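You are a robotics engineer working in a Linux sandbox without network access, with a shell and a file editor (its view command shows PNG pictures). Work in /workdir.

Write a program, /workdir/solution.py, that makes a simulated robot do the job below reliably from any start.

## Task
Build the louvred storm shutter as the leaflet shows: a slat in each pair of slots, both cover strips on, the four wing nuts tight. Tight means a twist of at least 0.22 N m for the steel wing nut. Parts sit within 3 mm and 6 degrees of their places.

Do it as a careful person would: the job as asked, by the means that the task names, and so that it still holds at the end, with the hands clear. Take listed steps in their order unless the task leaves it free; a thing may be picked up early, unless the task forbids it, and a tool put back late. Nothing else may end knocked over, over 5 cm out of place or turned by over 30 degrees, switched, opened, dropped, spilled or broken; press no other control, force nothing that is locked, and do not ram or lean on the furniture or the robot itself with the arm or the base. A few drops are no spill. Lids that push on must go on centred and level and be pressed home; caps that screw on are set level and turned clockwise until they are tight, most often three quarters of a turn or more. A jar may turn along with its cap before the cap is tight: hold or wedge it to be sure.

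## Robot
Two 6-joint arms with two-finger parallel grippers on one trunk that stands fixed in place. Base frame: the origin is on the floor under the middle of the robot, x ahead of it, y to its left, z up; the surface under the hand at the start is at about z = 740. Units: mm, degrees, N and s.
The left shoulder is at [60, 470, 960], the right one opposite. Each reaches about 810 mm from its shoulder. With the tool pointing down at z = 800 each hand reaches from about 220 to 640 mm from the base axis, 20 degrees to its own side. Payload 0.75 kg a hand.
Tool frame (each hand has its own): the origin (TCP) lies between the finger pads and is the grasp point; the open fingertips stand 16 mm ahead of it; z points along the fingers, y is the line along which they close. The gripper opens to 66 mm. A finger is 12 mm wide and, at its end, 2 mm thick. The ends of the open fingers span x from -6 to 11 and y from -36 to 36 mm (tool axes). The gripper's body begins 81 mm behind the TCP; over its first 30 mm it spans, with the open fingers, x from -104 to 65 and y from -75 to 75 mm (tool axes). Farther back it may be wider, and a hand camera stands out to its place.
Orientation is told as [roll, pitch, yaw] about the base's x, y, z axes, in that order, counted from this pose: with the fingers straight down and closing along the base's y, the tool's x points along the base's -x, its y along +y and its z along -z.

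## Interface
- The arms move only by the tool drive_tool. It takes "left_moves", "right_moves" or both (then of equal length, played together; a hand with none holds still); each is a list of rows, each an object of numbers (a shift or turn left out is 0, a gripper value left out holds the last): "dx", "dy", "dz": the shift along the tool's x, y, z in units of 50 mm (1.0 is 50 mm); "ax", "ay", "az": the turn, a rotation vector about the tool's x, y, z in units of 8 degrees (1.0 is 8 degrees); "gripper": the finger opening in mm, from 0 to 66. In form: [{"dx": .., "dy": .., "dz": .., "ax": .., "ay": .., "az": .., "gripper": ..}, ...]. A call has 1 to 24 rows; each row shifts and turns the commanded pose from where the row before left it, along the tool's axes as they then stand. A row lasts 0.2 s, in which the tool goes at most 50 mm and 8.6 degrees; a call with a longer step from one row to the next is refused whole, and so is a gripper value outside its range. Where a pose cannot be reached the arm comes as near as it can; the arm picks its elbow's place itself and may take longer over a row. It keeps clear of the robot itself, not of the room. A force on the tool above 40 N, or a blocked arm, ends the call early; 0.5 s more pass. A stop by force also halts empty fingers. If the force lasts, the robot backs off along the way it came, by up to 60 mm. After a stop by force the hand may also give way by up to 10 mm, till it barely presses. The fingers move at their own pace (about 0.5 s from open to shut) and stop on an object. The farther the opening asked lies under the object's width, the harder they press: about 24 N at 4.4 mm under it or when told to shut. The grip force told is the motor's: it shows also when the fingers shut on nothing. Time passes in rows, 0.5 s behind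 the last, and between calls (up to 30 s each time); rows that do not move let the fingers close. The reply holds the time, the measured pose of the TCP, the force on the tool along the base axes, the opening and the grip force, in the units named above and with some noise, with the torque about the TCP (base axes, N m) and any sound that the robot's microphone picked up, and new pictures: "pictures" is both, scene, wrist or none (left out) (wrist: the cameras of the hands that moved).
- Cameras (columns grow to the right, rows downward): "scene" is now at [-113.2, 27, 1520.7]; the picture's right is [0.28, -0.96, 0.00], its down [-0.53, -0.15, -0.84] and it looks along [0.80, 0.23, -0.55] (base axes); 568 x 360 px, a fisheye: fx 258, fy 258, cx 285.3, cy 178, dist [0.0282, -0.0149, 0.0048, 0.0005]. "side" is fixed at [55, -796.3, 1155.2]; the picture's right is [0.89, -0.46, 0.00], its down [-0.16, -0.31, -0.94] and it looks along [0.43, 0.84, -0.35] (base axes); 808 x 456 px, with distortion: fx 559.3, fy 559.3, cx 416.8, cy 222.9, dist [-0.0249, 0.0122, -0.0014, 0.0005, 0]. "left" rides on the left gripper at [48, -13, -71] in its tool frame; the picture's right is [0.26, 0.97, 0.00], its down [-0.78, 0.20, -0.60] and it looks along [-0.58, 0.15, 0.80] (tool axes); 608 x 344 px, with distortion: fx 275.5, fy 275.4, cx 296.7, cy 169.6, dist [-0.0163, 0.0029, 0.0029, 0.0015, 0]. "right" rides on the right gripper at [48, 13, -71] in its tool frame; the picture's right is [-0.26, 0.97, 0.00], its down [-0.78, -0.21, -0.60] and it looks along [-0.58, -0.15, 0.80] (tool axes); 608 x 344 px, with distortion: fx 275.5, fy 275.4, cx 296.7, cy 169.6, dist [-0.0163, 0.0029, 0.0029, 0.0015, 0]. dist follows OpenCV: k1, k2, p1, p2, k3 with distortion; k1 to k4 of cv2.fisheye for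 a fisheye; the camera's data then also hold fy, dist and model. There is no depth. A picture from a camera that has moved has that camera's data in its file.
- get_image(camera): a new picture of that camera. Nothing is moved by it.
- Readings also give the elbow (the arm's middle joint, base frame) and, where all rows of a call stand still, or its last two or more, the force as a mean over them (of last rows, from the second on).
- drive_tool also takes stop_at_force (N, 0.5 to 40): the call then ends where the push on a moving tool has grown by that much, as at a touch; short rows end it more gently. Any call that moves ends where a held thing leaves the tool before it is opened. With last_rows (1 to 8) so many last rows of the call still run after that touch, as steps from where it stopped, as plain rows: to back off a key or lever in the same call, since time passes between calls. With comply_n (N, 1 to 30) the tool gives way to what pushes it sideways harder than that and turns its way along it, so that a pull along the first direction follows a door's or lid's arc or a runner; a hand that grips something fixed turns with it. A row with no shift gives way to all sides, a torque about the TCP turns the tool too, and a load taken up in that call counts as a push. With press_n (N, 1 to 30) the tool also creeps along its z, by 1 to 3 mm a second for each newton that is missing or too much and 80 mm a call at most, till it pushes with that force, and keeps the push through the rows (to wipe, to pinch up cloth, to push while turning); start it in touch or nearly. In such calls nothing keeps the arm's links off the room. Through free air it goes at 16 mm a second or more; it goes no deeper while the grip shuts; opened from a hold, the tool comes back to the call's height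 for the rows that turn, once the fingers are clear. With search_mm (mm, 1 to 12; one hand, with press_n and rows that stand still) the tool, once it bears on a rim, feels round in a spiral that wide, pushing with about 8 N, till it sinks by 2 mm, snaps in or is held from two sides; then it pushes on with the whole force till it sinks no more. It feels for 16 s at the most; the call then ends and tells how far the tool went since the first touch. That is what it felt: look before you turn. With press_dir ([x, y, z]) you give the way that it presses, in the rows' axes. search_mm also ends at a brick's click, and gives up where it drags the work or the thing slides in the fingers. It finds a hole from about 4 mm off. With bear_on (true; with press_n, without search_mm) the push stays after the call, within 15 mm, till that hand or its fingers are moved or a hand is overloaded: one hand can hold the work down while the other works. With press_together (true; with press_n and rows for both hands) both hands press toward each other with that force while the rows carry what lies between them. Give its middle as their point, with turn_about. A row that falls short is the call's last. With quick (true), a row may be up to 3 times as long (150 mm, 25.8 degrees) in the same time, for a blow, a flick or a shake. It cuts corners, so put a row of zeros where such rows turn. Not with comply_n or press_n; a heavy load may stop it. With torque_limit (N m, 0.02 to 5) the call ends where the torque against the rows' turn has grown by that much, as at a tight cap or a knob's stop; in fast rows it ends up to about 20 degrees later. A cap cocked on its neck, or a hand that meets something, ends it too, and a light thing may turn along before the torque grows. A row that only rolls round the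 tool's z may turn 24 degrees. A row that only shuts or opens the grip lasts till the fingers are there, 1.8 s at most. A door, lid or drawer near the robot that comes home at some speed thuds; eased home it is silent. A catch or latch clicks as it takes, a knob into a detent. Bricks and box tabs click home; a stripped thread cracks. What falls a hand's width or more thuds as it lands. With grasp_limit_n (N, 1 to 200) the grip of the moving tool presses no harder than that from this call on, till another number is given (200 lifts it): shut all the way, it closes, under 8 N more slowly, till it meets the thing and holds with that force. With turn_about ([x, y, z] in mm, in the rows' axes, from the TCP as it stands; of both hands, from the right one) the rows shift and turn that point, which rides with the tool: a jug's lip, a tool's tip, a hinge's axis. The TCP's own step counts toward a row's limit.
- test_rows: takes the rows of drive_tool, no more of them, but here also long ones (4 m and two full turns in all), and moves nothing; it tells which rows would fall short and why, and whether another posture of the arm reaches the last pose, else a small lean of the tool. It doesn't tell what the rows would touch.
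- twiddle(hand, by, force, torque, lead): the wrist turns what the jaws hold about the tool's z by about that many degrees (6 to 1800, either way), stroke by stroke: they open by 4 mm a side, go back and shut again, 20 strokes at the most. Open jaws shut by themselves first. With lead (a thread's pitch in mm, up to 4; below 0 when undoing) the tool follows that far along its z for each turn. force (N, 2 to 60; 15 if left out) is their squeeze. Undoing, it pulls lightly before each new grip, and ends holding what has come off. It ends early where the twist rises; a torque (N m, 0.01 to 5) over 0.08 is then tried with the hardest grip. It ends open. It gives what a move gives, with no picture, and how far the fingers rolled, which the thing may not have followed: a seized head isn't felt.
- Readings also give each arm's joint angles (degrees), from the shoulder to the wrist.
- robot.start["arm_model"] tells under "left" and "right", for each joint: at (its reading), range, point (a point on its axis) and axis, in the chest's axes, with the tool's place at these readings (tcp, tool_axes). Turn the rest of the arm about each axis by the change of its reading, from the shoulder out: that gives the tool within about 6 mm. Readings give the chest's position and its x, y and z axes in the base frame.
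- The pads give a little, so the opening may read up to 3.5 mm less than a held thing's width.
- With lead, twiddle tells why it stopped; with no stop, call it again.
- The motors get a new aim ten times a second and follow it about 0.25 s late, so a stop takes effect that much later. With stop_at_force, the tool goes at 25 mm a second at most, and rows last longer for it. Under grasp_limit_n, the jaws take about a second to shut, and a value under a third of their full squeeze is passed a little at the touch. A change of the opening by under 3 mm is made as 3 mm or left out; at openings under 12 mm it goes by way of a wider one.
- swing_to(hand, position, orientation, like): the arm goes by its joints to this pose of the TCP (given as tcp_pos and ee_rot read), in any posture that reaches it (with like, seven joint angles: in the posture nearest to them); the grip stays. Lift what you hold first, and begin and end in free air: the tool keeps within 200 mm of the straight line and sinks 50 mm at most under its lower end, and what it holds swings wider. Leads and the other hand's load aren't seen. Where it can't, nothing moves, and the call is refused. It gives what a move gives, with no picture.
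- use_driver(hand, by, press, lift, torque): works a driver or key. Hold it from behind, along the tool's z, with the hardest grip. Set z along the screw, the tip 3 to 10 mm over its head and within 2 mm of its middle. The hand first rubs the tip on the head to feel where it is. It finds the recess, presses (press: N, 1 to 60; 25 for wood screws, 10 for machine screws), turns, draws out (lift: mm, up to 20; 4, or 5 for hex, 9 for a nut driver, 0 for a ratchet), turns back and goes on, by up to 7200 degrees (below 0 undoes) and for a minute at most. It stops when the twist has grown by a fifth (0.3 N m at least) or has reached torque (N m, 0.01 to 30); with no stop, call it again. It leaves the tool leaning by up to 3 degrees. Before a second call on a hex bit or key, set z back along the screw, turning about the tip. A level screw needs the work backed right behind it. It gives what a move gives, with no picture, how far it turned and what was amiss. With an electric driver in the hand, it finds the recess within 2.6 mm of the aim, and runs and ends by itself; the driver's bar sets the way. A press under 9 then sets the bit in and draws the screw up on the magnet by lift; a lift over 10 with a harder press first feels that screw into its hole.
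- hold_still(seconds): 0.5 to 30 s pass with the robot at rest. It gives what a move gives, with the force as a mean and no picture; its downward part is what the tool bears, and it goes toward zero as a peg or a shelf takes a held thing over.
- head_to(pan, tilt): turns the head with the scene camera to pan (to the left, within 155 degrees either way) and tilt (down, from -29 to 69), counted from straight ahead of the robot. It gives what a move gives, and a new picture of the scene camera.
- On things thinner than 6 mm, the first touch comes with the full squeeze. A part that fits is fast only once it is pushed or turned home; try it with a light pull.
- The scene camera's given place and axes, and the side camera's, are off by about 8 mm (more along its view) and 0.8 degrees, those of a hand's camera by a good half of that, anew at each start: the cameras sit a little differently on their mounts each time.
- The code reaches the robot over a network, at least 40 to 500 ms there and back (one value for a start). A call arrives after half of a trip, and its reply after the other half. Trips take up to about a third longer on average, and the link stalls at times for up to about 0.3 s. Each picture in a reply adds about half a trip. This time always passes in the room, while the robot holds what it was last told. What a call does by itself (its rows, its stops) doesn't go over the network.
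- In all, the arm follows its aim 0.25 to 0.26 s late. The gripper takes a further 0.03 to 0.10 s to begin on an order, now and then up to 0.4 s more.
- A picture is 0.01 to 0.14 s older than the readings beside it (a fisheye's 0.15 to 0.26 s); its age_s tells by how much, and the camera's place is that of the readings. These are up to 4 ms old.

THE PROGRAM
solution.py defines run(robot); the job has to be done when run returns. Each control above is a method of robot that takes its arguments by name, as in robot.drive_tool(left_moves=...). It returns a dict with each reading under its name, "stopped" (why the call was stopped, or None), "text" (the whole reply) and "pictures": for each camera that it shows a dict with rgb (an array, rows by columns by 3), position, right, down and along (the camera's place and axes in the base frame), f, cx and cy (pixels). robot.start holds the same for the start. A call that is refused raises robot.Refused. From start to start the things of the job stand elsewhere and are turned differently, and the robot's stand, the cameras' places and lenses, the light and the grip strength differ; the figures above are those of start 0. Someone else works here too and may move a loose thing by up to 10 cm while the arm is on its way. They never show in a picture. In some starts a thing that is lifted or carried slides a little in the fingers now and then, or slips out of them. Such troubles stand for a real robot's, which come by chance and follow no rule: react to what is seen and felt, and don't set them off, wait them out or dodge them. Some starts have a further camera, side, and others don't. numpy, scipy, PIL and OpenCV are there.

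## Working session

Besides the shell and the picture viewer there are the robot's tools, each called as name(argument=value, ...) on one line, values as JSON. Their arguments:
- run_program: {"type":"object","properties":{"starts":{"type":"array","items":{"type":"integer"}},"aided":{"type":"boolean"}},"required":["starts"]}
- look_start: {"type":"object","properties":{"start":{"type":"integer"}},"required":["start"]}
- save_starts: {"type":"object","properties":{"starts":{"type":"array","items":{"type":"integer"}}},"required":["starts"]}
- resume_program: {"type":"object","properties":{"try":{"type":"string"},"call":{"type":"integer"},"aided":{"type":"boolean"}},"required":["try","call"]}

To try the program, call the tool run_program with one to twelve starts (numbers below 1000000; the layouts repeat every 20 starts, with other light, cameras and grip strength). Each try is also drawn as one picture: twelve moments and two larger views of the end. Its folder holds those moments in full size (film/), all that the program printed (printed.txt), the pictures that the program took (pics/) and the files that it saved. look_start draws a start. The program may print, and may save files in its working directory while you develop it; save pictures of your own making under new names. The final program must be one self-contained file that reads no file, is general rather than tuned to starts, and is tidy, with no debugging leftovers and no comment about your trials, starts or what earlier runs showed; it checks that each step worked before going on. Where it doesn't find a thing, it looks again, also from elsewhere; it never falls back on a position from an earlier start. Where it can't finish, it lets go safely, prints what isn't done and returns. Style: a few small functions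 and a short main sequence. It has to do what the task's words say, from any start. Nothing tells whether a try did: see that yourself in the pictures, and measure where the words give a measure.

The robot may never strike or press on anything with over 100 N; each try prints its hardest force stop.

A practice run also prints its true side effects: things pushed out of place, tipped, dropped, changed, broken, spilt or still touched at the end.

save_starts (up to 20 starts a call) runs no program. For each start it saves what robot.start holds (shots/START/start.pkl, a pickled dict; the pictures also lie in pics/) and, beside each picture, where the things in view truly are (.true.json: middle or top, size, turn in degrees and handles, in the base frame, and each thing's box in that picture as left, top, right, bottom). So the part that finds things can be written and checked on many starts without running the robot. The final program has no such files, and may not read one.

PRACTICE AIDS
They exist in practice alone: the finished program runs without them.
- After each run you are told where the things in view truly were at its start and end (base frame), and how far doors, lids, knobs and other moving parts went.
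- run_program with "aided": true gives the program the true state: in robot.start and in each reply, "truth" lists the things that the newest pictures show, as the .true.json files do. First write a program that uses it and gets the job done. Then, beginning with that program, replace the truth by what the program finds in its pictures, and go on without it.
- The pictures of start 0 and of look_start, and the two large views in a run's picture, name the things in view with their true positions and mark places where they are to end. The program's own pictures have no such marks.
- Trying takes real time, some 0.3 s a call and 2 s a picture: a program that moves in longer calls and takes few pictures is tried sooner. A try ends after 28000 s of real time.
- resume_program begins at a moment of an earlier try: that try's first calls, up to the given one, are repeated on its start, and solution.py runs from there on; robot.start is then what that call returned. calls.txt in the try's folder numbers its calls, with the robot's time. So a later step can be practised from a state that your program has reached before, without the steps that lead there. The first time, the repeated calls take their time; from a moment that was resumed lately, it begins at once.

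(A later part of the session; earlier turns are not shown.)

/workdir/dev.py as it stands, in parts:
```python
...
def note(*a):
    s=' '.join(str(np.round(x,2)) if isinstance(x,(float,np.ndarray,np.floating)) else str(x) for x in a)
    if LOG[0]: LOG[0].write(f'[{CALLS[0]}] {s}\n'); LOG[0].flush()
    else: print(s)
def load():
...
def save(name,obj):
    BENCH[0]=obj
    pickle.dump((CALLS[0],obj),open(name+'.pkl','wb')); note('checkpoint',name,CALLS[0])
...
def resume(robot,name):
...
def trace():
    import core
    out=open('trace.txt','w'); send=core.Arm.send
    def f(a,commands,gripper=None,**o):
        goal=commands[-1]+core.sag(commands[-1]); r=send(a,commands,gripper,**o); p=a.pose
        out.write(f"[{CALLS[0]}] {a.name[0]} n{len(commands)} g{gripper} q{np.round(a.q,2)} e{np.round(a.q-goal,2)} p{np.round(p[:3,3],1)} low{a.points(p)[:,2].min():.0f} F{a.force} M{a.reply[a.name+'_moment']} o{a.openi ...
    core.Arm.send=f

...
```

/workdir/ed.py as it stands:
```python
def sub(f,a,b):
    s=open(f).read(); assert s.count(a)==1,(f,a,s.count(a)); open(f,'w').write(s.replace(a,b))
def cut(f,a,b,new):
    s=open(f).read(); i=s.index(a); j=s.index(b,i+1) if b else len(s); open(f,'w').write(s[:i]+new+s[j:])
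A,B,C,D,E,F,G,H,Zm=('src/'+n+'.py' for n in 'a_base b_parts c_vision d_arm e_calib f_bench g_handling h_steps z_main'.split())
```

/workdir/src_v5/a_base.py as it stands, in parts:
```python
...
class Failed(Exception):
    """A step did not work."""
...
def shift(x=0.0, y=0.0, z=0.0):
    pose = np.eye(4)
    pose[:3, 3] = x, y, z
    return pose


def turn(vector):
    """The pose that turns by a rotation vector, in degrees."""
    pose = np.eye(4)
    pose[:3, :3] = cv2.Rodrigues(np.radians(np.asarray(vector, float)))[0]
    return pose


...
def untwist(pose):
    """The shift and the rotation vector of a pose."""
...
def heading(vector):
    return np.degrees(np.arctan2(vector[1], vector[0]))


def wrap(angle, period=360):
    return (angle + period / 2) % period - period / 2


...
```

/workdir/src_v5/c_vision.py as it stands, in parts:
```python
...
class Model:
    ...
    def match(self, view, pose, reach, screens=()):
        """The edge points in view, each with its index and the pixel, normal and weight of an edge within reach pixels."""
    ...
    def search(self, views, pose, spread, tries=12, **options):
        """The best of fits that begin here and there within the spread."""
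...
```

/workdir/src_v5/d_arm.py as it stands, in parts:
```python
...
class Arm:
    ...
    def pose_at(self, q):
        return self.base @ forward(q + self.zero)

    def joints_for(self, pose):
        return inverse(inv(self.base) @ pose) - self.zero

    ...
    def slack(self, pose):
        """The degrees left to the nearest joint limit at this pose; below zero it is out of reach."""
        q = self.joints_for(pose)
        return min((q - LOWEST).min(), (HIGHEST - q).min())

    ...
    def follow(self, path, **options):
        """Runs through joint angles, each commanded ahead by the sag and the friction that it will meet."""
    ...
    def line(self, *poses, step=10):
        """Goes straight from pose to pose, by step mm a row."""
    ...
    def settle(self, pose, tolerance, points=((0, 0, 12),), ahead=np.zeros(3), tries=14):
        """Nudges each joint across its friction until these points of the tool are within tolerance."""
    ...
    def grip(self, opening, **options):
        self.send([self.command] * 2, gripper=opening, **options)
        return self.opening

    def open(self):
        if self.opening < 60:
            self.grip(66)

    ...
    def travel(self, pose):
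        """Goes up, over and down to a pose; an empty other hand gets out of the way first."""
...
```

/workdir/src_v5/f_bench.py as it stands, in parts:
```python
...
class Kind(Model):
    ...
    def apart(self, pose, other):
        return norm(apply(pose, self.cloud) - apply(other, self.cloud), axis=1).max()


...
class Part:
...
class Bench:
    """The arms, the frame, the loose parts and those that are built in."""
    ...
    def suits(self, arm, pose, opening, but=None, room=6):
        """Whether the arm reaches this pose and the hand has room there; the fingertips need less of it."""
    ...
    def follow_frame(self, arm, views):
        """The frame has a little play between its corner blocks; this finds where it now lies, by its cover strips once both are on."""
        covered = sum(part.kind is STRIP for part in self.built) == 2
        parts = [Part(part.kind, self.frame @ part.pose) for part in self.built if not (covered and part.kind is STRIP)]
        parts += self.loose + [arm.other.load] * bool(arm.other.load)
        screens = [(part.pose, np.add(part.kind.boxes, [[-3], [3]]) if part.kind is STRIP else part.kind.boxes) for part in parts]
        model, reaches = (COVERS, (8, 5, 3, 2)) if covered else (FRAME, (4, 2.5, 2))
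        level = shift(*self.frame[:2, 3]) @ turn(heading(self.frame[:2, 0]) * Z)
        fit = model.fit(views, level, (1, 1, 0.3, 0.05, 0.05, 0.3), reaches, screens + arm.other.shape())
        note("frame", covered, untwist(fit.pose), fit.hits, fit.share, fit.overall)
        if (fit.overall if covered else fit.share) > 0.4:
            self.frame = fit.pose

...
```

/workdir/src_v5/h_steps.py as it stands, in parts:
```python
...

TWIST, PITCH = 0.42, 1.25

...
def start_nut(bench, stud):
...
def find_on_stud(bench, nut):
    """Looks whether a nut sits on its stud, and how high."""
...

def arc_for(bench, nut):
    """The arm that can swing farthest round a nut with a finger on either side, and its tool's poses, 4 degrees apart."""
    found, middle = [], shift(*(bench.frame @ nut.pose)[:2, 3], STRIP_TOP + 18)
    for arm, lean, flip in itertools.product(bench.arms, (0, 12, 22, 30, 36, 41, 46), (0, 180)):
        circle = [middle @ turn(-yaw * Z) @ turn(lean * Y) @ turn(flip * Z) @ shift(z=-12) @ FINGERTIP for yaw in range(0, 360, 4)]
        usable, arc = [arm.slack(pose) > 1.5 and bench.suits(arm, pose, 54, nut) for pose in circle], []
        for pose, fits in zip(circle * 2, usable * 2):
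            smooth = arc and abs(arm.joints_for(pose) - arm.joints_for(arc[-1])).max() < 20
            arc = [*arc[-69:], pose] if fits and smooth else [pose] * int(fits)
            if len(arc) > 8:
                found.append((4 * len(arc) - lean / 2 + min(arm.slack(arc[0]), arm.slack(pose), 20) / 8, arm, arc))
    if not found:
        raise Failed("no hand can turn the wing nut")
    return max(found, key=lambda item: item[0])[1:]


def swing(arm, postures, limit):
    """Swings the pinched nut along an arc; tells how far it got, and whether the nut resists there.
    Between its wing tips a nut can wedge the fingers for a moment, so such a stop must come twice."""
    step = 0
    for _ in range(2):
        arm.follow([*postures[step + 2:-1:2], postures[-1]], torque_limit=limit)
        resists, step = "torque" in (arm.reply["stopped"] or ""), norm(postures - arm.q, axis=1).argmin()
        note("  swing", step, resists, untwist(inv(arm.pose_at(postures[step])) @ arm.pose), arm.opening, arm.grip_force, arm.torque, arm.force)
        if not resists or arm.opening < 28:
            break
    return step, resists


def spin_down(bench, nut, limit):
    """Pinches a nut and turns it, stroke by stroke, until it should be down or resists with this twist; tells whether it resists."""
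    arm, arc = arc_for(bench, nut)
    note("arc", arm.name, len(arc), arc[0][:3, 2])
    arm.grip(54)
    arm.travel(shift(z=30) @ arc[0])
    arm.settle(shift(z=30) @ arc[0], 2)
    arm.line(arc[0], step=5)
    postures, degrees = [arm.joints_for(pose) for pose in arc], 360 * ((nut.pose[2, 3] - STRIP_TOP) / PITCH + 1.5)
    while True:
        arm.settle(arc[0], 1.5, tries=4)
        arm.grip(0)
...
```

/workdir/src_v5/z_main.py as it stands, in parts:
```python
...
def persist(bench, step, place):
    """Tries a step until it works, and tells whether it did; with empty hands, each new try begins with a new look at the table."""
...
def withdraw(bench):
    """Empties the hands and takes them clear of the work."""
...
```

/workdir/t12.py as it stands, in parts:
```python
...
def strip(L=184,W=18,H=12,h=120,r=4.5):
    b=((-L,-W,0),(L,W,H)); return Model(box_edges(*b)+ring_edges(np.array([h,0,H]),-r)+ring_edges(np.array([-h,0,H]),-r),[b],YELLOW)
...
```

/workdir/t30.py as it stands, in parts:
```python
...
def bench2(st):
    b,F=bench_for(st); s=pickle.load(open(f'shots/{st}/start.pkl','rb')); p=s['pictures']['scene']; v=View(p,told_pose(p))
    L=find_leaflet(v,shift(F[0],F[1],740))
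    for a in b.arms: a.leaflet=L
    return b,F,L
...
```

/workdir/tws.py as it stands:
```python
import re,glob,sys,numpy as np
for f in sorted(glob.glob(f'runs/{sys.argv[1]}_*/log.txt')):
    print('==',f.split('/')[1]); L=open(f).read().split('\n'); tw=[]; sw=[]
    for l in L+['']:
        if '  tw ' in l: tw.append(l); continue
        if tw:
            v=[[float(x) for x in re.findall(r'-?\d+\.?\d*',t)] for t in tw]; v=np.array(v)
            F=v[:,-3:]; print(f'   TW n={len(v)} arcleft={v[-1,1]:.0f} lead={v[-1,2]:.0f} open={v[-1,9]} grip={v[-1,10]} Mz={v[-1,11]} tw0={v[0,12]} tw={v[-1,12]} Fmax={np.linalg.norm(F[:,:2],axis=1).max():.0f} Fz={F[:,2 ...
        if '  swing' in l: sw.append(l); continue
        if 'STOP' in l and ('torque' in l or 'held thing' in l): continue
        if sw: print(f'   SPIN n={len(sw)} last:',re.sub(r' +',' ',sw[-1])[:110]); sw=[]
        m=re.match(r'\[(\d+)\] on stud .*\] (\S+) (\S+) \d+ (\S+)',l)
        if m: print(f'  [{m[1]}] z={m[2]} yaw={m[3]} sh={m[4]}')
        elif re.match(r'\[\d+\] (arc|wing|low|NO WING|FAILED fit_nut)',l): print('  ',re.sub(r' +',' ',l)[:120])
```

```bash
cd /workdir; cut -c1-900 runs/036_start46/log.txt | sed 's/  */ /g'
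```

```text
[2] there e [ 0.33 -1.04 0.79 -0.34 0.13 0.21] q [ -25. 39.7 34.4 2.83 83.99 -134.02] [-3.6 2.2 -1.6]
[3] still e [ 0.31 -1.02 0.69 -0.33 0.07 0.16] q [ -25.02 39.72 34.3 2.84 83.94 -134.07] [-4.5 1.3 -2.4]
[4] still e [ 0.28 -1.07 0.77 -0.25 -0.03 0.12] q [ -25.05 39.68 34.39 2.92 83.83 -134.11] [-3.6 2.7 -1.1]
[5] still e [ 0.26 -0.99 0.63 -0.24 0.03 0.11] q [ -25.07 39.76 34.24 2.92 83.9 -134.12] [-2.8 1.7 -0.4]
[6] elbow e [ 0.22 -1.01 0.65 -0.29 -0.63 -0.03] q [ -25.11 39.75 35.77 2.88 83.23 -134.26] [ 1.2 -0.5 1.2]
[7] elbow e [ 0.2 -0.92 1.84 -0.22 -0.65 0.06] q [ -25.13 39.82 33.95 2.95 83.22 -134.17] [-0.8 0.5 -0.9]
[8] elbow e [ 0.24 -1.11 1.61 -0.3 -1.06 0.03] q [ -25.09 39.64 36.73 2.87 82.79 -134.2 ] [1.6 0.1 0. ]
[9] elbow e [ 0.22 -0.84 1.47 -0.29 -0.57 0.03] q [ -25.11 39.9 33.58 2.88 83.3 -134.2 ] [-2.4 0.9 -0.6]
[10] elbow e [ 0.21 -0.99 0.3 -0.26 -0.5 0.04] q [ -25.12 39.76 35.42 2.91 83.35 -134.19] [ 0.5 -0.8 0.2]
[11] elbow e [ 0.2 -0.64 0.94 -0.29 -0.38 -0. ] q [ -25.13 40.1 33.05 2.88 83.5 -134.23] [-2.7 1.5 -1.2]
[12] elbow e [ 0.18 -0.54 -0.75 -0.25 0.1 0.04] q [ -25.15 40.21 34.37 2.92 83.95 -134.19] [-0.7 -1.2 0.3]
[13] elbow e [ 0.16 -0.33 0.58 -0.2 -0.39 -0.04] q [ -25.17 40.41 32.69 2.97 83.48 -134.27] [-0.4 0.8 0.3]
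[14] shoulder e [ 0.21 -1.29 0.97 -0.25 -0.89 0.02] q [ -25.12 40.97 34.59 2.91 82.97 -134.21] [ 0.2 -0.1 0.1]
[15] shoulder e [ 0.18 1.48 -0.47 -0.28 0.25 0.04] q [ -25.15 40.71 33.14 2.89 84.12 -134.19] [ 1. 0.4 -0.9]
[16] shoulder e [ 0.21 -0.97 -0.03 -0.26 -0.21 0.05] q [ -25.12 41.29 33.59 2.91 83.65 -134.18] [0.1 0. 0.8]
[17] shoulder e [ 0.17 0.93 0.13 -0.21 -0.14 -0.03] q [ -25.16 40.15 33.74 2.96 83.74 -134.26] [ 0.9 0.3 -1.1]
[18] shoulder e [ 0.23 -1.07 0.06 -0.33 -0.13 0.08] q [ -25.1 41.2 33.68 2.83 83.72 -134.15] [-0.6 0.2 -0.4]
[19] shoulder e [ 0.16 0.23 0.64 -0.2 -0.58 0.02] q [ -25.17 39.45 34.24 2.97 83.29 -134.21] [ 5.1 -2.1 0.8]
[20] back e [ 0.2 -1.46 1.05 -0.25 -0.75 -0.05] q [ -25.13 39.29 34.67 2.92 83.11 -134.28] [-0.8 0.6 1.2]
[22] fwd e [-0.06 0.83 -0.35 -0.19 -0.23 -0.39] q [-25.38 39.97 34.21 2.97 83.54 137.32] [ 2.6 -1.5 0.3]
[24] ret e [ 0.35 1.51 -1.93 -0.27 1.28 0.25] q [ -24.84 40.72 32.44 2.77 85.15 -133.98] [-1.5 0.1 -1.1]
[26] fwd e [-0.08 0.66 -0.11 -0.31 -0.16 -0.45] q [-25.4 39.81 34.45 2.85 83.61 137.27] [ 2.4 -2.3 0.7]
[28] ret e [ 0.35 1.14 -0.97 -0.39 0.33 0.64] q [ -24.84 40.35 33.4 2.66 84.19 -133.59] [ 4.8 -2.2 0.4]
[30] fwd e [-0.13 1.32 -1.85 -0.22 1.24 -0.1 ] q [-25.45 40.46 32.72 2.94 85.02 137.61] [-1.2 -0.5 -1.3]
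[32] ret e [ 0.29 1.22 -1.25 -0.26 0.45 0.48] q [ -24.91 40.43 33.12 2.79 84.32 -133.75] [ 4.9 -2. 1.8]
[34] fwd e [-0.2 1.37 -1.58 -0.16 0.74 -0.44] q [-25.52 40.51 32.98 3. 84.52 137.27] [ 1.1 -1.6 -0.4]
[36] ret e [ 0.29 1.35 -1.55 -0.16 0.83 0.46] q [ -24.9 40.56 32.82 2.89 84.7 -133.77] [ 5.6 -1.9 1.2]
[37] there e [ 0.44 0.17 -1.8 -0.33 0.71 0.32] q [ -24.88 39.39 58.59 2.83 84.58 -133.91] [1.1 0. 0.8]
[38] still e [ 0.44 0.17 -1.7 -0.33 0.77 0.33] q [ -24.87 39.38 58.68 2.84 84.63 -133.9 ] [0.9 0.4 1.3]
[39] still e [ 0.45 0.11 -1.59 -0.33 0.71 0.32] q [ -24.87 39.33 58.79 2.84 84.57 -133.91] [ 2. -0.8 0.4]
[40] still e [ 0.41 0.16 -1.63 -0.26 0.77 0.28] q [ -24.9 39.38 58.76 2.91 84.64 -133.95] [ 0.9 -1. 0.8]
[41] elbow e [ 0.44 0.11 -1.21 -0.35 0.47 0.32] q [ -24.88 39.32 60.67 2.81 84.33 -133.91] [ 2.4 -1.3 0. ]
[42] elbow e [ 0.42 0.11 -0.38 -0.27 0.63 0.31] q [ -24.9 39.32 58.51 2.9 84.51 -133.92] [-1. 0.6 -1.5]
[43] elbow e [ 0.41 0.14 -0.71 -0.28 0.15 0.25] q [ -24.9 39.36 61.17 2.89 84.01 -133.98] [ 2.9 -1.6 -1.1]
[44] elbow e [ 0.41 0.08 -0.47 -0.27 0.61 0.3 ] q [ -24.91 39.3 58.41 2.9 84.49 -133.93] [-2.1 1.3 0.1]
[45] elbow e [ 0.37 0.07 -0.52 -0.28 0.04 0.21] q [ -24.95 39.28 61.36 2.89 83.89 -134.02] [ 3.3 -0.5 -0.7]
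[46] elbow e [ 0.35 0.06 -0.36 -0.27 0.53 0.13] q [ -24.97 39.28 58.53 2.89 84.41 -134.1 ] [-2.2 1.4 -0.8]
[47] elbow e [ 0.37 0.07 -1.08 -0.36 0.39 0.14] q [ -24.95 39.28 60.8 2.8 84.25 -134.09] [ 2.5 -0.9 -1.1]
[48] elbow e [ 0.34 0.09 -0.14 -0.34 0.63 0.12] q [ -24.98 39.31 58.74 2.83 84.51 -134.11] [-0.4 0.8 -1.1]
[49] shoulder e [ 0.32 -0.92 -0.95 -0.31 0.45 0.13] q [ -25. 39.81 59.43 2.85 84.31 -134.1 ] [0.3 0.2 0.6]
[50] shoulder e [ 0.32 0.99 -0.59 -0.33 0.49 0.08] q [ -25. 38.68 59.8 2.83 84.36 -134.15] [ 2.2 -1.2 -0.5]
[51] shoulder e [ 0.34 -1.1 -0.13 -0.31 -0.04 0.12] q [ -24.98 39.63 60.25 2.86 83.82 -134.11] [0.6 0.7 0.9]
[52] shoulder e [ 0.13 0.85 -0.1 -0.34 0.14 -0.03] q [ -25.19 38.55 60.29 2.83 84.01 -134.26] [ 1.2 -0.9 -0.3]
[53] shoulder e [ 0.12 -0.66 -0.34 -0.31 0.16 -0.11] q [ -25.19 40.08 60.04 2.85 84.01 -134.34] [-2.1 1.7 -0.4]
[54] shoulder e [ 0.09 1.45 -0.94 -0.27 0.6 -0.16] q [ -25.22 39.15 59.45 2.89 84.48 -134.39] [ 0.2 -0.5 -0.3]
[55] back e [ 0.11 -0.17 -1.02 -0.35 0.44 -0.12] q [ -25.2 39.05 59.36 2.82 84.31 -134.35] [-0.5 0. -0.7]
[57] fwd e [-0.18 0.81 -0.97 -0.16 0.52 -0.44] q [-25.5 40.03 59.52 2.81 84.36 137.27] [ 2.1 -0.4 -1.1]
[59] ret e [ 0.21 0.91 -1.07 -0.18 0.38 0.54] q [ -24.98 40.17 59.32 2.81 84.26 -133.69] [ 4. -1.2 0.1]
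[61] fwd e [-0.06 0.83 -0.91 -0.09 0.36 -0.34] q [-25.38 40.05 59.59 2.89 84.2 137.37] [ 3.5 -2. 0.5]
[63] ret e [ 0.33 0.79 -0.59 -0.2 0.18 0.25] q [ -24.86 40.05 59.79 2.8 84.06 -133.98] [ 2.1 -1.1 -0.6]
[65] fwd e [ 0.02 0.68 -0.4 -0.21 -0.01 -0.06] q [-25.3 39.91 60.09 2.76 83.83 137.65] [ 1.5 -1.5 -0.4]
[67] ret e [ 0.43 0.96 -1.34 -0.18 0.75 0.57] q [ -24.76 40.22 59.04 2.81 84.63 -133.66] [ 2.5 -2.1 -1.6]
[69] fwd e [-0.05 0.92 -0.9 -0.1 0.27 -0.53] q [-25.36 40.14 59.59 2.87 84.11 137.18] [ 3. -1.5 -0.9]
[71] ret e [ 0.35 0.7 -0.37 -0.04 0.18 0.44] q [ -24.84 39.95 60.01 2.96 84.07 -133.79] [ 1.6 0.3 -1.2]
[71] time: 191.1
left_tcp_pos: [316.9, 158.7, 1083.3]
left_ee_rot: [1.0, 0.9, -0.2]
left_contact_force: [-0.2, 0.4, 0.1]
left_moment: [-0.02, 0.02, -0.01]
left_opening: 66.0
left_grip_force: 0.0
left_joint angles: [50.4, 10.0, 0.0, 72.7, 0.1, 98.7, 50.2]
left_elbow: [131.0, 384.9, 1245.1]
right_tcp_pos: [536.0, -679.1, 900.9]
right_ee_rot: [0.9, -4.9, 108.5]
right_contact_force: [1.6, 0.3, -1.2]
right_moment: [0.02, -0.04, -0.04]
right_opening: 54.1
right_grip_force: 0.1
right_joint angles: [-24.8, 39.9, 0.0, 60.1, 2.9, 84.0, -133.8]
right_elbow: [275.9, -569.9, 1151.9]
right joints allow a turn about the tool's z of: [310.0, -40.0]
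chest position: [-0.0, 0.1, 959.9]
chest axes: [[1.0, 0.0, 0.0], [0.0, 1.0, 0.0], [0.0, 0.0, 1.0]]
head pan, tilt: [-25.0, 41.4]
```

```bash
cd /workdir; cat > sws.py <<'E'
import re,glob,numpy as np,collections,sys,warnings; warnings.simplefilter('ignore')
S=collections.defaultdict(list)
for f in sorted(glob.glob(f'runs/{sys.argv[1]}_*/log.txt')):
    for l in open(f):
        m=re.match(r'\[\d+\] arc \w+ (\d+) \[(.*)\]',l)
        if m: lean=round(np.degrees(np.arccos(min(1,-float(m[2].split()[2]))))/5)*5
        m=re.match(r'\[\d+\] +swing (\d+) (\w+) \[(.*?)\] (\S+) (\S+) (\S+) \[(.*)\]',l)
        if m: S[lean].append((int(m[1]),m[2]=='True',*map(float,m[3].split()[:3]),float(m[4]),float(m[6]),*map(float,m[7].split())))
for k in sorted(S):
    v=np.array(S[k]); o=v[:,5]; fr=v[v[:,1]==0]
    print('lean',k,'n',len(v),'stops',int(v[:,1].sum()),'open<1',(o<1).sum(),'1-10',((o>=1)&(o<10)).sum(),'10-16',((o>=10)&(o<16)).sum(),'16-28',((o>=16)&(o<28)).sum(),'>28',(o>=28).sum(),
      'off mean',fr[:,2:5].mean(0).round(1),'sd',fr[:,2:5].std(0).round(1),'Mz free',np.percentile(fr[:,6],[2,10,50,90,98]).round(2) if len(fr) else '')
E
python sws.py 035; python tws.py 035 | grep -v "^  \[" | head -150 | cut -c1-130 | grep -E "SPIN|==" | awk '{printf "%s | ", $0} END{print ""}' | sed 's/  */ /g; s/SPIN //g; s/last: \[[0-9]*\] swing//g; s/\[[^]]*\]//g' | cut -c1-3000
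```

```text
lean 0 n 251 stops 40 open<1 3 1-10 3 10-16 184 16-28 31 >28 30 off mean [-0.2 -0.2  0. ] sd [2.  1.6 1.7] Mz free [-0.08  0.02  0.06  0.1   0.22]
lean 10 n 37 stops 13 open<1 2 1-10 0 10-16 19 16-28 1 >28 15 off mean [-2.   0.3  0.2] sd [3.1 2.5 3.8] Mz free [-0.03  0.03  0.06  0.09  0.1 ]
lean 30 n 2 stops 2 open<1 0 1-10 0 10-16 0 16-28 0 >28 2 off mean [nan nan nan] sd [nan nan nan] Mz free 
lean 35 n 44 stops 3 open<1 1 1-10 5 10-16 38 16-28 0 >28 0 off mean [-0.5  0.5 -0.5] sd [4.1 1.1 1.7] Mz free [-0.08  0.    0.05  0.09  0.11]
lean 40 n 71 stops 4 open<1 1 1-10 4 10-16 54 16-28 0 >28 12 off mean [-0.4  0.1  0.4] sd [1.9 0.9 1.4] Mz free [-0.08  0.01  0.07  0.11  0.13]
lean 45 n 274 stops 18 open<1 15 1-10 51 10-16 156 16-28 2 >28 50 off mean [-2.4 -0.9  0.3] sd [3.9 2.1 1.6] Mz free [-0.05 -0.01  0.04  0.08  0.09]
== 035_start40 | n=9  21 True  3.2 22.8 0.19  | n=37  18 False  2.6 23.6 0.03  | n=8  3 True  26.1 5.7 -0.08  | n=2  2 True  26.7 1.1 0.0  | n=14  0 True  40.3 16.3 0.41  | n=2  69 False  0.0 18.0 0.01  | == 035_start41 | n=10  1 True  20.4 32.2 0.69  | n=18  16 True  2.4 33.0 0.07  | n=9  69 True  13.6 33.0 -0.01  | n=8  69 True  14.4 33.2 0.04  | == 035_start42 | n=44  15 False  13.0 29.9 0.05  | n=24  15 False  13.9 32.3 0.09  | n=18  6 True  2.6 31.7 0.07  | n=5  11 True  12.2 32.3 0.06  | n=1  9 True  0.0 23.4 -0.04  | n=1  8 True  2.9 31.8 0.33  | n=1  9 True  3.5 31.7 0.28  | n=2  9 True  0.0 24.9 -0.04  | n=3  9 True  0.0 23.8 -0.01  | n=20  16 True  13.0 32.2 -0.04  | n=9  12 True  13.6 32.0 -0.06  | n=10  11 True  13.6 32.2 -0.09  | == 035_start43 | n=9  2 True  27.4 20.3 0.51  | n=1  1 True  15.2 25.0 -0.05  | n=16  5 True  14.1 30.9 -0.03  | 
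```

```bash
cd /workdir; cat t34.py; cat t30.py | head -40; cat truth.py | head -40
```

```text
from t30 import *
dev.LOG[0]=None
for st in map(int,sys.argv[1:]):
    b,F,L=bench2(st); b.loose=[]; t=time.time()
    b.built=[Part(SLAT,shift(0,s,23.3)@turn(45*X)) for s in SLOTS]+[Part(STRIP,shift(x,0,FRAME_TOP)@turn(90*Z)) for x in (108,-108)]
    for s in STUDS[:2]:
        n=Part(NUT,shift(*s,62.5)); b.built.append(n)
        arm,arc=arc_for(b,n)
        print('   ',st,F[:2],arm.name,len(arc),arc[0][:3,2],'slack',np.round([min(arm.slack(shift(z=z)@p) for p in arc) for z in (0,30)],1),f'{time.time()-t:.0f}s',flush=True)
from t22 import *
dev.LOG[0]=open('/dev/null','w')
def bench2(st):
    b,F=bench_for(st); s=pickle.load(open(f'shots/{st}/start.pkl','rb')); p=s['pictures']['scene']; v=View(p,told_pose(p))
    L=find_leaflet(v,shift(F[0],F[1],740))
    for a in b.arms: a.leaflet=L
    return b,F,L
if __name__=='__main__':
  for st in map(int,sys.argv[1:]):
    b,F,L=bench2(st); out=[]
    b.loose=[p for p in b.loose if p.kind is NUT]
    for p in b.loose:
        w=next(ways(b,[approach(p)],all_options(b.arms,NUT)),None)
        sl=max(min(a.slack(P@g.pose) for P in approach(p).poses) for a,g in all_options(b.arms,NUT))
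        out.append(f"({p.pose[0,3]+F[0]:.0f},{p.pose[1,3]+F[1]:.0f},{heading(p.pose[:2,0]):.0f}) "+(f'{w.arm.name[0]}{w.cost:.0f}' if w else f'NOPICK slack {sl:.0f}'))
    print(st,F[:2],L is not BEHIND_THE_FRAME,untwist(L[0])[[0,1,5]].round(),' '.join(out),flush=True)
import json,glob,numpy as np
def truth(start):
    th={}
    for f in glob.glob(f'/workdir/shots/{start%20}/pics/*.true.json'):
        for t in json.load(open(f))['things']: 
            if all(u['name']!=t['name'] or np.linalg.norm(np.subtract(u['centre'],t['centre']))>8 for u in th.values()): th[(t['name'],tuple(t['centre']))]=t
    F=[t for t in th.values() if 'frame' in t['name']][0]['centre']
    return [(t['name'],np.array(t['centre'])-[F[0],F[1],740],t['yaw']+(90 if 'louvre' in t['name'] else 0)) for t in th.values()]
```

```bash
cd /workdir; export OMP_NUM_THREADS=1 OPENBLAS_NUM_THREADS=1; cat > t51.py <<'E'
from t30 import *
dev.LOG[0]=None
for st in map(int,sys.argv[1:]):
    b,F,L=bench2(st); b.loose=[]; t=time.time()
    b.built=[Part(SLAT,shift(0,s,23.3)@turn(45*X)) for s in SLOTS]+[Part(STRIP,shift(x,0,FRAME_TOP)@turn(90*Z)) for x in (108,-108)]
    for s in STUDS[:2]:
        n=Part(NUT,shift(*s,62.5)); b.built.append(n); print(st,F[:2],s)
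        for arm in b.arms:
          for flip in (0,180):
            for lean in (36,41,46,50,54,58):
                sn=np.sin(np.radians(lean)); row=''
                for yaw in range(60,300,4):
                    P=shift(*s,STRIP_TOP)@turn(-yaw*Z)@shift(-6*sn,0,4.5+3.6*sn)@turn(lean*Y)@turn(flip*Z)@FINGERTIP
                    row+='.' if arm.slack(P)<1.5 else '#' if b.suits(arm,P,54,n) else 'x'
                if '#' in row: print('  ',arm.name[0],f'{flip:3d}',lean,row,row.count('#'))
E
python t51.py 2 19 6
```

```text
leaflet [232.  76.  -6.] 1.05
2 [540.0, -50.0] (108, 120)
   l   0 36 .................................#####..#####............... 10
   l   0 41 ...............................#######..#######............. 14
   l   0 46 ..............................########..########............ 16
   l   0 50 ..............................xxxxxx......######............ 6
   l   0 54 .............................xxxxxx........######........... 6
   l   0 58 .............................xxxxxx........######........... 6
   l 180 36 ..................................##########................ 10
   l 180 41 ................................##############.............. 14
   l 180 46 ...............................#################............ 17
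   l 180 50 ..............................#######....#######............ 14
   l 180 54 ..............................######.......######........... 12
   l 180 58 .............................######........######........... 12
2 [540.0, -50.0] (108, -120)
   r   0 36 ..........#############..#############...................... 26
   r   0 41 .........##############.##############...................... 28
   r   0 46 .........###########.......###########...................... 22
   r   0 50 .........###########........xxxxxxxxxx...................... 11
   r   0 54 .........###########........xxxxxxxxxx...................... 11
   r   0 58 .........###########.......xxxxxxxxxxx...................... 11
   r 180 36 ..........###########################....................... 27
   r 180 41 ..........############################...................... 28
   r 180 46 .........###########.......###########...................... 22
   r 180 50 .........###########........##########...................... 21
   r 180 54 .........###########........##########...................... 21
   r 180 58 .........###########.......###########...................... 22
leaflet [184. -12. -10.] 0.52
19 [540.0, 50.0] (108, 120)
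   l   0 36 .......................#############..#############......... 26
   l   0 41 .......................##############.##############........ 28
   l   0 46 .......................###########.......###########........ 22
   l   0 50 .......................xxxxxxxxxx........###########........ 11
   l   0 54 .......................xxxxxxxxxx........###########........ 11
   l   0 58 .......................xxxxxxxxxxx.......###########........ 11
   l 180 36 ........................###########################......... 27
   l 180 41 .......................############################......... 28
   l 180 46 .......................###########.......###########........ 22
   l 180 50 .......................##########........###########........ 21
   l 180 54 .......................##########........###########........ 21
   l 180 58 .......................###########.......###########........ 22
19 [540.0, 50.0] (108, -120)
   r   0 36 ................#####..#####................................ 10
   r   0 41 ..............#######..#######.............................. 14
   r   0 46 .............########..########............................. 16
   r   0 50 .............######......xxxxxx............................. 6
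   r   0 54 ............######........xxxxxx............................ 6
   r   0 58 ............######........xxxxxx............................ 6
   r 180 36 .................##########................................. 10
   r 180 41 ...............##############............................... 14
   r 180 46 .............#################.............................. 17
   r 180 50 .............#######....#######............................. 14
   r 180 54 ............######.......######............................. 12
   r 180 58 ............######........######............................ 12
leaflet [244. 136.  -7.] 0.55
6 [490.0, -100.0] (108, 120)
   l   0 36 .................................######...######............ 12
   l   0 41 ...............................#########.#########.......... 18
   l   0 46 ..............................##########.##########......... 20
   l   0 50 ..............................xxxxxxx.......#######......... 7
   l   0 54 ..............................xxxxxxx.......#######......... 7
   l   0 58 ..............................xxxxxxx.......#######......... 7
   l 180 36 .................................###############............ 15
   l 180 41 ................................#################........... 17
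   l 180 46 ...............................###################.......... 19
   l 180 50 ..............................########.....########......... 16
   l 180 54 ..............................#######.......#######......... 14
   l 180 58 ..............................#######.......#######......... 14
   r   0 41 ................###..###.................................... 6
   r   0 46 ..............#####..#####.................................. 10
   r 180 41 .................######..................................... 6
   r 180 46 ..............############.................................. 12
   r 180 50 .............##############................................. 14
   r 180 54 ............xxx##......####................................. 6
   r 180 58 ............xxx#........####................................ 5
6 [490.0, -100.0] (108, -120)
   r   0 36 ...###################....####################.............. 39
   r   0 41 ...#################........#################............... 34
   r   0 46 ....################.........################............... 32
   r   0 50 ....################........xxxxxxxxxxxxxxxxx............... 16
   r   0 54 ....#################x.....xxxxxxxxxxxxxxxxx................ 17
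   r   0 58 .....###############xx.....xxxxxxxxxxxxxxxxx................ 15
   r 180 36 ...####################..#####################.............. 41
   r 180 41 ...#################........#################............... 34
   r 180 46 ...#################.........################............... 33
   r 180 50 ....################........#################............... 33
   r 180 54 ....#################......#################................ 34
   r 180 58 .....#################.....#################................ 34
```

```bash
cd /workdir; python - <<'E'
from ed import *
sub(H,'TWIST, PITCH = 0.42, 1.25','TWIST, PITCH = 0.4, 1.25')
cut(H,'def arc_for(bench, nut):',None,'''def arc_for(bench, nut):
    """The arm that can swing farthest round a nut with a finger on either side, and its tool's poses, 4 degrees apart."""
    found, foot = [], shift(*(bench.frame @ nut.pose)[:2, 3], STRIP_TOP + 4.5)
    for arm, lean, flip in itertools.product(bench.arms, (0, 12, 22, 30, 36, 41, 46), (0, 180)):
        pinch = shift(*np.array([-6, 0, 3.6]) * np.sin(np.radians(lean))) @ turn(lean * Y) @ turn(flip * Z) @ FINGERTIP
        circle = [foot @ turn(-yaw * Z) @ pinch for yaw in range(0, 360, 4)]
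        usable, arc = [bench.suits(arm, pose, 54, nut) for pose in circle], []
        for pose, fits in zip(circle * 2, usable * 2):
            smooth = arc and abs(arm.joints_for(pose) - arm.joints_for(arc[-1])).max() < 20
            arc = [*arc[-69:], pose] if fits and smooth else [pose] * int(fits)
            if len(arc) > 8:
                found.append((4 * len(arc) - lean / 2 + min(arm.slack(arc[0]), arm.slack(pose), 20) / 8, arm, arc))
    if not found:
        raise Failed("no hand can turn the wing nut")
    return max(found, key=lambda item: item[0])[1:]


def straddle(arm, pose):
    """Sets the open fingers down on either side of a nut."""
    arm.travel(shift(z=30) @ pose)
    arm.grip(54)
    arm.settle(shift(z=30) @ pose, 2)
    arm.line(pose, step=5)


def stroke(arm, arc, axis):
    """Pinches a nut and swings it along an arc, in small steps once it resists; tells whether it comes to the twist that is wanted."""
    postures, twists = np.array([arm.joints_for(pose) for pose in arc]), [0]
    ok = arm.settle(arc[0], 1.8, tries=10)
    note("  pinch", ok, len(arc), (arm.pose - arc[0])[:3, 3])
    if arm.grip(0) > 10:
        arm.follow([*postures[2:-1:2], postures[-1]], torque_limit=TWIST / 2)
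    step = norm(postures - arm.q, axis=1).argmin()
    note("  swing", step, "torque" in (arm.reply["stopped"] or ""), untwist(inv(arm.pose_at(postures[step])) @ arm.pose), arm.opening, arm.grip_force, arm.torque, arm.force)
    for q in postures[step + 1:]:
        if arm.opening < 10 or min(twists[-2:]) > TWIST:
            break
        arm.follow([q])
        twists.append(arm.torque + np.cross((arm.pose[:3, 3] - axis) @ arm.base[:3, :3] / 1000, arm.force)[2])
        note("  tw", len(twists) - 1, 0, untwist(inv(arm.pose_at(q)) @ arm.pose), arm.opening, arm.grip_force, arm.torque, twists[-1], arm.force)
    return min(twists[-2:]) > TWIST


def spin_home(bench, nut):
    """Turns a nut on, stroke by stroke, and tells whether it has come tight. The first pinch is placed so as not to undo it."""
    (arm, arc), place = arc_for(bench, nut), bench.frame @ nut.pose
    first = np.argmax([abs(wrap(heading(place[:2, 0]) - heading(pose[:2, 1]) - 120, 180)) < 40 for pose in arc[:-5]])
    note("arc", arm.name, len(arc), arc[0][:3, 2], first)
    straddle(arm, arc[first])
    for _ in range(round(120 * ((nut.pose[2, 3] - STRIP_TOP) / PITCH + 1.5) / len(arc))):
        if tight := stroke(arm, arc[first:], place[:3, 3]):
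            break
        first = 0
        if arm.opening < 10:
            straddle(arm, arc[0])
        else:
            arm.grip(54)
            arm.settle(arc[-1], 4.5)
            arm.follow([arm.joints_for(pose) for pose in (*arc[:0:-2], arc[0])])
    arm.grip(min(54, arm.opening + 12))
    arm.line(shift(z=30) @ arm.pose)
    return tight


def fit_nut(bench, stud):
    nut, tight = next((part for part in bench.built if norm(part.pose[:2, 3] - stud) < 1), None) or start_nut(bench, stud), False
    for _ in range(6):
        find_on_stud(bench, nut)
        if tight and nut.pose[2, 3] < STRIP_TOP + 1.3:
            return
        tight = spin_home(bench, nut)
    raise Failed("the wing nut does not get tight")
''')
sub(F,'if (fit.overall if covered else fit.share) > 0.4:','if fit.overall > 0.6 if covered else fit.share > 0.4:')
E
grep -h "frame True" runs/035_*/log.txt | awk '{print int($NF*10)/10}' | sort -n | uniq -c; for s in 42 59 46 52; do grep -H "checkpoint step9" runs/035_start$s/log.txt; grep -c FAILED runs/035_start$s/log.txt; done
```

```text
      6 0.3
     12 0.4
      3 0.5
      3 0.7
     21 0.8
    128 0.9
      1 1
runs/035_start42/log.txt:[884] checkpoint step9 884
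1
runs/035_start59/log.txt:[874] checkpoint step9 874
3
runs/035_start46/log.txt:[873] checkpoint step9 873
12
runs/035_start52/log.txt:[856] checkpoint step9 856
2
```

```bash
cd /workdir; cat > drv_res.py <<'E'
import sys,pickle,traceback; sys.path.insert(0,'/workdir')
import dev; from dev import note,sketch
c=dev.load(); from core import *
NAME='step9'; ONLY=2
def run(robot):
    robot,b,folder=dev.resume(robot,NAME); dev.trace(); s0=c.Bench.survey; n=[0,0]
    def survey(b):
        dev.save(f'rpresurvey{n[1]}',b); s0(b); note('found',[(p.kind.name,p.pose[:3,3].round()) for p in b.loose]); dev.save(f'rsurvey{n[1]}',b); n[1]+=1
    c.Bench.survey=survey
    try:
        for step,place in [(fit_nut,s) for s in STUDS[:ONLY]]:
            print(place,persist(b,step,place)); dev.save(f'rstep{n[0]}',b); n[0]+=1
        withdraw(b)
    except Exception: note(traceback.format_exc()); print('EXCEPTION')
E
cp drv_res.py solution.py; export OMP_NUM_THREADS=1 OPENBLAS_NUM_THREADS=1; python t34.py 2 19 6 0 12 2>&1 | grep -v leaflet
```

```text
    2 [540.0, -50.0] left 17 [ 0.72 -0.05 -0.69] slack [1.7 4.3] 0s
    2 [540.0, -50.0] right 28 [ 0.11  0.65 -0.75] slack [3.1 5.4] 1s
    19 [540.0, 50.0] left 28 [ 0.58  0.31 -0.75] slack [3.1 5.4] 0s
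    19 [540.0, 50.0] right 17 [ 0.27  0.67 -0.69] slack [1.7 4.3] 1s
    6 [490.0, -100.0] left 19 [ 0.72 -0.05 -0.69] slack [3.1 6.3] 0s
    6 [490.0, -100.0] right 70 [-0.  0. -1.] slack [ 4.4 -0.3] 2s
    0 [490.0, 100.0] left 70 [-0.  0. -1.] slack [ 4.4 -0.3] 1s
    0 [490.0, 100.0] right 19 [ 0.17  0.7  -0.69] slack [3.1 6.3] 2s
    12 [440.0, 0.0] left 43 [ 0.14  0.15 -0.98] slack [ 3.5 -1.7] 1s
    12 [440.0, 0.0] right 43 [-0.1   0.18 -0.98] slack [ 3.5 -1.7] 2s
```

resume_program(try="035_start59", call=874)

```text
start 59: the program ran to its end; ended at 2734 s after 564 calls; force stops 0; side effects: none; picture: runs/037_start59/film.png
truly, at the start (base frame, mm): white louvre slat middle [475.0, 514.0, 772.0], turned -60.0 degrees; white louvre slat middle [489.0, 491.0, 772.0], turned -60.0 degrees; white louvre slat middle [502.0, 467.0, 772.0], turned -60.0 degrees; white louvre slat middle [516.0, 444.0, 772.0], turned -60.0 degrees; white louvre slat middle [530.0, 421.0, 772.0], turned -60.0 degrees; white louvre slat middle [544.0, 398.0, 772.0], turned -60.0 degrees; white louvre slat middle [557.0, 374.0, 772.0], turned -60.0 degrees; white louvre slat middle [571.0, 351.0, 772.0], turned -60.0 degrees; yellow cover strip middle [426.0, -405.0, 746.0], turned 88.0 degrees; yellow cover strip middle [703.0, -288.0, 746.0], turned -172.0 degrees; steel wing nut middle [598.0, -372.0, 750.0], turned -88.0 degrees; steel wing nut middle [363.0, -446.0, 750.0], turned 107.0 degrees; steel wing nut middle [515.0, -369.0, 750.0], turned 144.0 degrees; steel wing nut middle [651.0, -446.0, 750.0], turned -28.0 degrees; wooden slat holder middle [523.0, 433.0, 751.0], turned -60.0 degrees; teal shutter frame middle [540.0, 50.0, 772.0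], turned -90.0 degrees
truly, at the end (base frame, mm): white louvre slat middle [540.0, 103.0, 763.0], turned -90.0 degrees; white louvre slat middle [540.0, 139.0, 763.0], turned -90.0 degrees; white louvre slat middle [541.0, 67.0, 763.0], turned 90.0 degrees; white louvre slat middle [540.0, 31.0, 763.0], turned 90.0 degrees; white louvre slat middle [540.0, -5.0, 763.0], turned -90.0 degrees; white louvre slat middle [540.0, -41.0, 763.0], turned -90.0 degrees; white louvre slat middle [540.0, -77.0, 763.0], turned -90.0 degrees; white louvre slat middle [540.0, 175.0, 763.0], turned -90.0 degrees; yellow cover strip middle [649.0, 49.0, 790.0], turned -90.0 degrees; yellow cover strip middle [432.0, 50.0, 790.0], turned -90.0 degrees; steel wing nut middle [598.0, -372.0, 750.0], turned -88.0 degrees; steel wing nut middle [648.0, -71.0, 806.0], turned 32.0 degrees; steel wing nut middle [648.0, 169.0, 806.0], turned -25.0 degrees; steel wing nut middle [651.0, -446.0, 750.0], turned -28.0 degrees
(108, 120) True
(108, -120) True
```

```bash
cd /workdir; python sws.py 037; cat > nl.py <<'E'
import re,sys,glob
for f in sorted(glob.glob(f'runs/{sys.argv[1]}/log.txt')):
  print('==',f); row=''
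  for l in open(f):
    l=re.sub(r' +',' ',l.strip()).replace('[ ','[')
    m=re.match(r'\[\d+\] pinch (\w+) (\d+) \[(.*)\]',l)
    if m: row+=f" |{'' if m[1]=='True' else '!'}z{float(m[3].split()[2]):.0f}"; continue
    m=re.match(r'\[\d+\] swing (\d+) (\w+) \[(.*?)\] (\S+) (\S+) (\S+)',l)
    if m: row+=f" s{m[1]}{'T' if m[2]=='True' else ''} o{float(m[4]):.0f}"; continue
    m=re.match(r'\[\d+\] tw \d+ \d+ \[(.*?)\] (\S+) (\S+) (\S+) (\S+) \[(.*)\]',l)
    if m: row+=f" ({float(m[5]):.2f} o{float(m[2]):.0f})"; continue
    if 'STOP' in l and ('torque' in l or 'held thing' in l): continue
    if re.search('on stud|arc |low |FAILED|STOP|DROP',l):
        if row: print('  ',row); row=''
        m=re.match(r'\[(\d+)\] on stud .*\] (\S+) (\S+) \d+ (\S+)',l)
        print(f'[{m[1]}] z={m[2]} yaw={m[3]} sh={m[4]}' if m else l[:150])
  print('  ',row)
E
python nl.py 037_start59
```

```text
lean 40 n 24 stops 1 open<1 0 1-10 0 10-16 23 16-28 1 >28 0 off mean [ 0.7  1.2 -0. ] sd [1.2 0.6 1. ] Mz free [-0.03  0.05  0.08  0.13  0.14]
lean 45 n 37 stops 1 open<1 0 1-10 0 10-16 24 16-28 1 >28 12 off mean [-0.4  0.1  0. ] sd [1.1 0.4 0.7] Mz free [0.02 0.03 0.06 0.08 0.09]
== runs/037_start59/log.txt
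[940] low [108.28 118.82 62.8 ]
[957] z=62.78 yaw=150.95 sh=0.95
[957] arc left 26 [0.6 0.27 -0.75] 11
    |z2 s14 o16 |z1 s25 o16 |z1 s4 o16 (0.09 o16) (0.09 o16) (0.05 o16) (0.08 o16) (0.10 o16) (0.08 o16) (0.05 o16) (0.05 o16) (0.04 o16) (0.03 o16) (0.05 o16) (0.03 o15) (0.06 o15) (0.04 o15) (0.05 o15) (0.07 o15) (0.05 o15) (0.09 o15) (0.07 o15) (0.12 o15) (0.06 o15) |z1 s25 o16 |z-1 s25 o16 |z-2 s25 o16 |z-0 s25 o16 |z-1 s25 o15 |z1 s25 o15 |z0 s25 o15 |z1 s25 o15 |z0 s25 o15 |z-0 s25 o16 |z1 s25 o15 |z-0 s25 o15 |z-1 s25 o15 |z0 s25 o15 |z-0 s25 o15 |z-0 s25 o15 |z0 s25 o14 |z1 s11 o15 (0.04 o15) (-0.04 o15) (0.02 o15) (0.07 o15) (0.02 o15) (0.06 o15) (0.06 o15) (0.07 o15) (0.08 o14) (0.05 o14) (0.08 o14) (0.12 o14) (0.10 o14) (0.06 o14) |z-1 s25 o14 |z-1 s25 o14 |z-0 s15T o14 (0.27 o14) (0.37 o14) (0.49 o14) (0.54 o14)
[1140] z=55.8 yaw=154.12 sh=0.73
[1177] low [108.26 -118.68 62.97]
[1196] z=61.75 yaw=30.12 sh=0.91
[1196] arc right 18 [0.27 0.67 -0.69] 8
    |z-0 s9 o16 |z0 s17 o16 |z-1 s17 o35 |z-1 s17 o16 |z-1 s17 o16 |z0 s17 o35 |z-1 s17 o15 |z1 s17 o15 |z1 s17 o37 |z2 s17 o15 |z1 s17 o16 |z-1 s17 o34 |z-1 s17 o15 |z-0 s17 o15 |z0 s17 o37 |z0 s17 o15 |z1 s17 o15 |z1 s17 o36 |z-1 s17 o15 |z-0 s17 o15 |z0 s17 o37 |z-0 s17 o15 |z1 s17 o14 |z-1 s17 o37 |z1 s17 o14 |z0 s17 o15 |z1 s17 o37 |z-0 s17 o14 |z1 s17 o14 |z0 s17 o37 |z0 s17 o14 |z1 s17 o14 |z1 s17 o37 |z1 s17 o14 |z2 s17 o14 |z1 s17 o37 |z-0 s13T o14 (0.33 o14) (0.54 o15) (0.62 o15)
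[1437] z=54.88 yaw=31.92 sh=0.89
   
```

```bash
cd /workdir; for s in 40 41 43 45; do echo "== $s"; grep -B9 "does not enter" runs/035_start$s/log.txt | grep -E "hold|frame|mouth|carry|in \[|FAILED|STOP" | sed 's/  */ /g; s/other.*//' | cut -c1-130; done
```

```text
== 40
[314] hold slat right True [-2.31 -0.14 0.45 -0. 0.19 0.13] 308 0.99 1.0 
[315] frame False [-0.31 0.02 -0.01 -0.02 -0.02 0.16] 652 0.95 0.96
[316] mouth True [-0.59 0.23 -0.33 0.24 0.11 -0.1 ]
[317] carry [ 0.26 0.24 -0.07 0.27 0.09 0.19] [-3. -3. 1.2]
[318] carry [ 1.45 -3.35 0.89 -0.18 -0.06 -0.05] [-2.6 -3.6 4.1]
[319] carry [-6.32 -2.98 9.43 -0.15 0.39 -0.24] [ -9.5 -16.3 10.3]
[320] carry [-0.99 2.63 -0.77 0.3 0.02 -0.11] [2.8 3.4 0. ]
[320] FAILED fit_slat 54 the slat does not enter its slots
== 41
[246] frame False [-0.31 0.33 0.17 0.03 0.02 -0. ] 906 0.97 0.98
[248] mouth True [ 0.8 0.01 0.71 0.05 -0.01 -0.16]
[249] carry [-0.73 -0.18 1.82 0.12 -0.06 -0.24] [ 3.5 -3.7 -0.9]
[250] carry [-2.43 -1.58 0.46 0.45 0.12 0.27] [-1.2 3.4 0.7]
[251] carry [-0.76 0.3 0.61 0.28 -0.06 0.09] [ 2.3 -3.6 -1.3]
[258] hold slat left False [ 2.04 -1.09 -4.14 0.14 -2.47 0.91] 148 0.73 0.88 
[261] hold slat left True [ 1.95 -1.22 -3.82 0.15 -2.51 0.99] 236 0.86 0.92 
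[263] in [-0.94 -1.76 5.13 0.38 -2.51 -0.86]
[264] carry [ 0.59 -0.96 -0.3 0.18 -0.38 0.08] [-3.2 4.3 1. ]
[264] FAILED fit_slat 90 the slat does not enter its slots
== 43
[480] hold slat right True [ 0.21 0.53 -0.95 0.36 0.01 -0.02] 293 0.82 0.91 
[482] frame False [ 0.24 0.05 0.29 -0.01 0.02 0.01] 319 0.95 0.96
[486] mouth True [ 0.02 0.08 -0.37 0. 0.07 0.02]
[487] carry [-1.16 -1.28 1.85 -0.1 0.26 0.08] [-2.5 -1.6 1.1]
[488] carry [ 1.74 -3.85 2.16 -0.27 -0.61 0.19] [-1.2 -2.8 3.2]
[489] carry [-6.28 -3.45 11.19 -0.49 0.13 0.1 ] [-10.1 -16. 13.2]
[490] carry [-2.15 -0.96 -0.5 0.01 0.23 0.49] [2. 1.7 0. ]
[490] FAILED fit_slat -18 the slat does not enter its slots
[573] hold slat right True [ 0.44 1.15 0.17 0.52 0.15 -0.04] 320 0.85 0.9 
[574] frame False [ 0.58 1.04 0.29 -0. -0.02 0.07] 416 0.96 0.98
[578] mouth True [ 0.32 -0.23 -0.1 0.04 -0.26 -0.18]
[579] carry [ 1.67 1.59 1.21 0.15 -0.45 0.16] [-2.5 -1.2 0.2]
[580] carry [-2.72 4.45 2.13 0.4 0.5 0.34] [-1.8 -2.1 2.5]
[581] carry [ 5.44 3.9 11.26 0.33 0.03 0.13] [-11.1 -16.7 14. ]
[582] carry [ 0.98 1.16 -0.36 -0.17 -0.22 0.51] [2.1 1.5 0.1]
[582] FAILED fit_slat -18 the slat does not enter its slots
== 45
[432] hold slat right True [ 2.75 0.47 2.82 0.57 0.58 -0.3 ] 266 0.97 0.97 
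[433] frame False [-0.15 0.19 -0.12 0. 0. 0.06] 467 0.97 0.97
[434] mouth True [-0.08 0.14 0.47 -0.2 -0.26 -0.11]
[435] carry [ 1.79 1.04 0.57 -0.22 -0.19 0.25] [-2. -1. 0.8]
[436] carry [-3.21 2.12 -1.91 -0.28 0.64 0.32] [-0.7 -1.6 0.3]
[437] carry [-1.92 1.14 2.16 -0.08 0.56 -0.03] [-7.8 -7.6 6.8]
[445] hold slat right True [ 1.17 0.34 -0.76 0.56 -5.85 0.32] 202 0.88 0.89 
[446] in [-0.07 1.42 -1.31 -0.66 -5.35 -0.19]
[447] carry [ 1.39 -1.35 0.5 0.05 -0.12 -0.25] [-0.5 -0.5 1. ]
[447] FAILED fit_slat 18 the slat does not enter its slots
```

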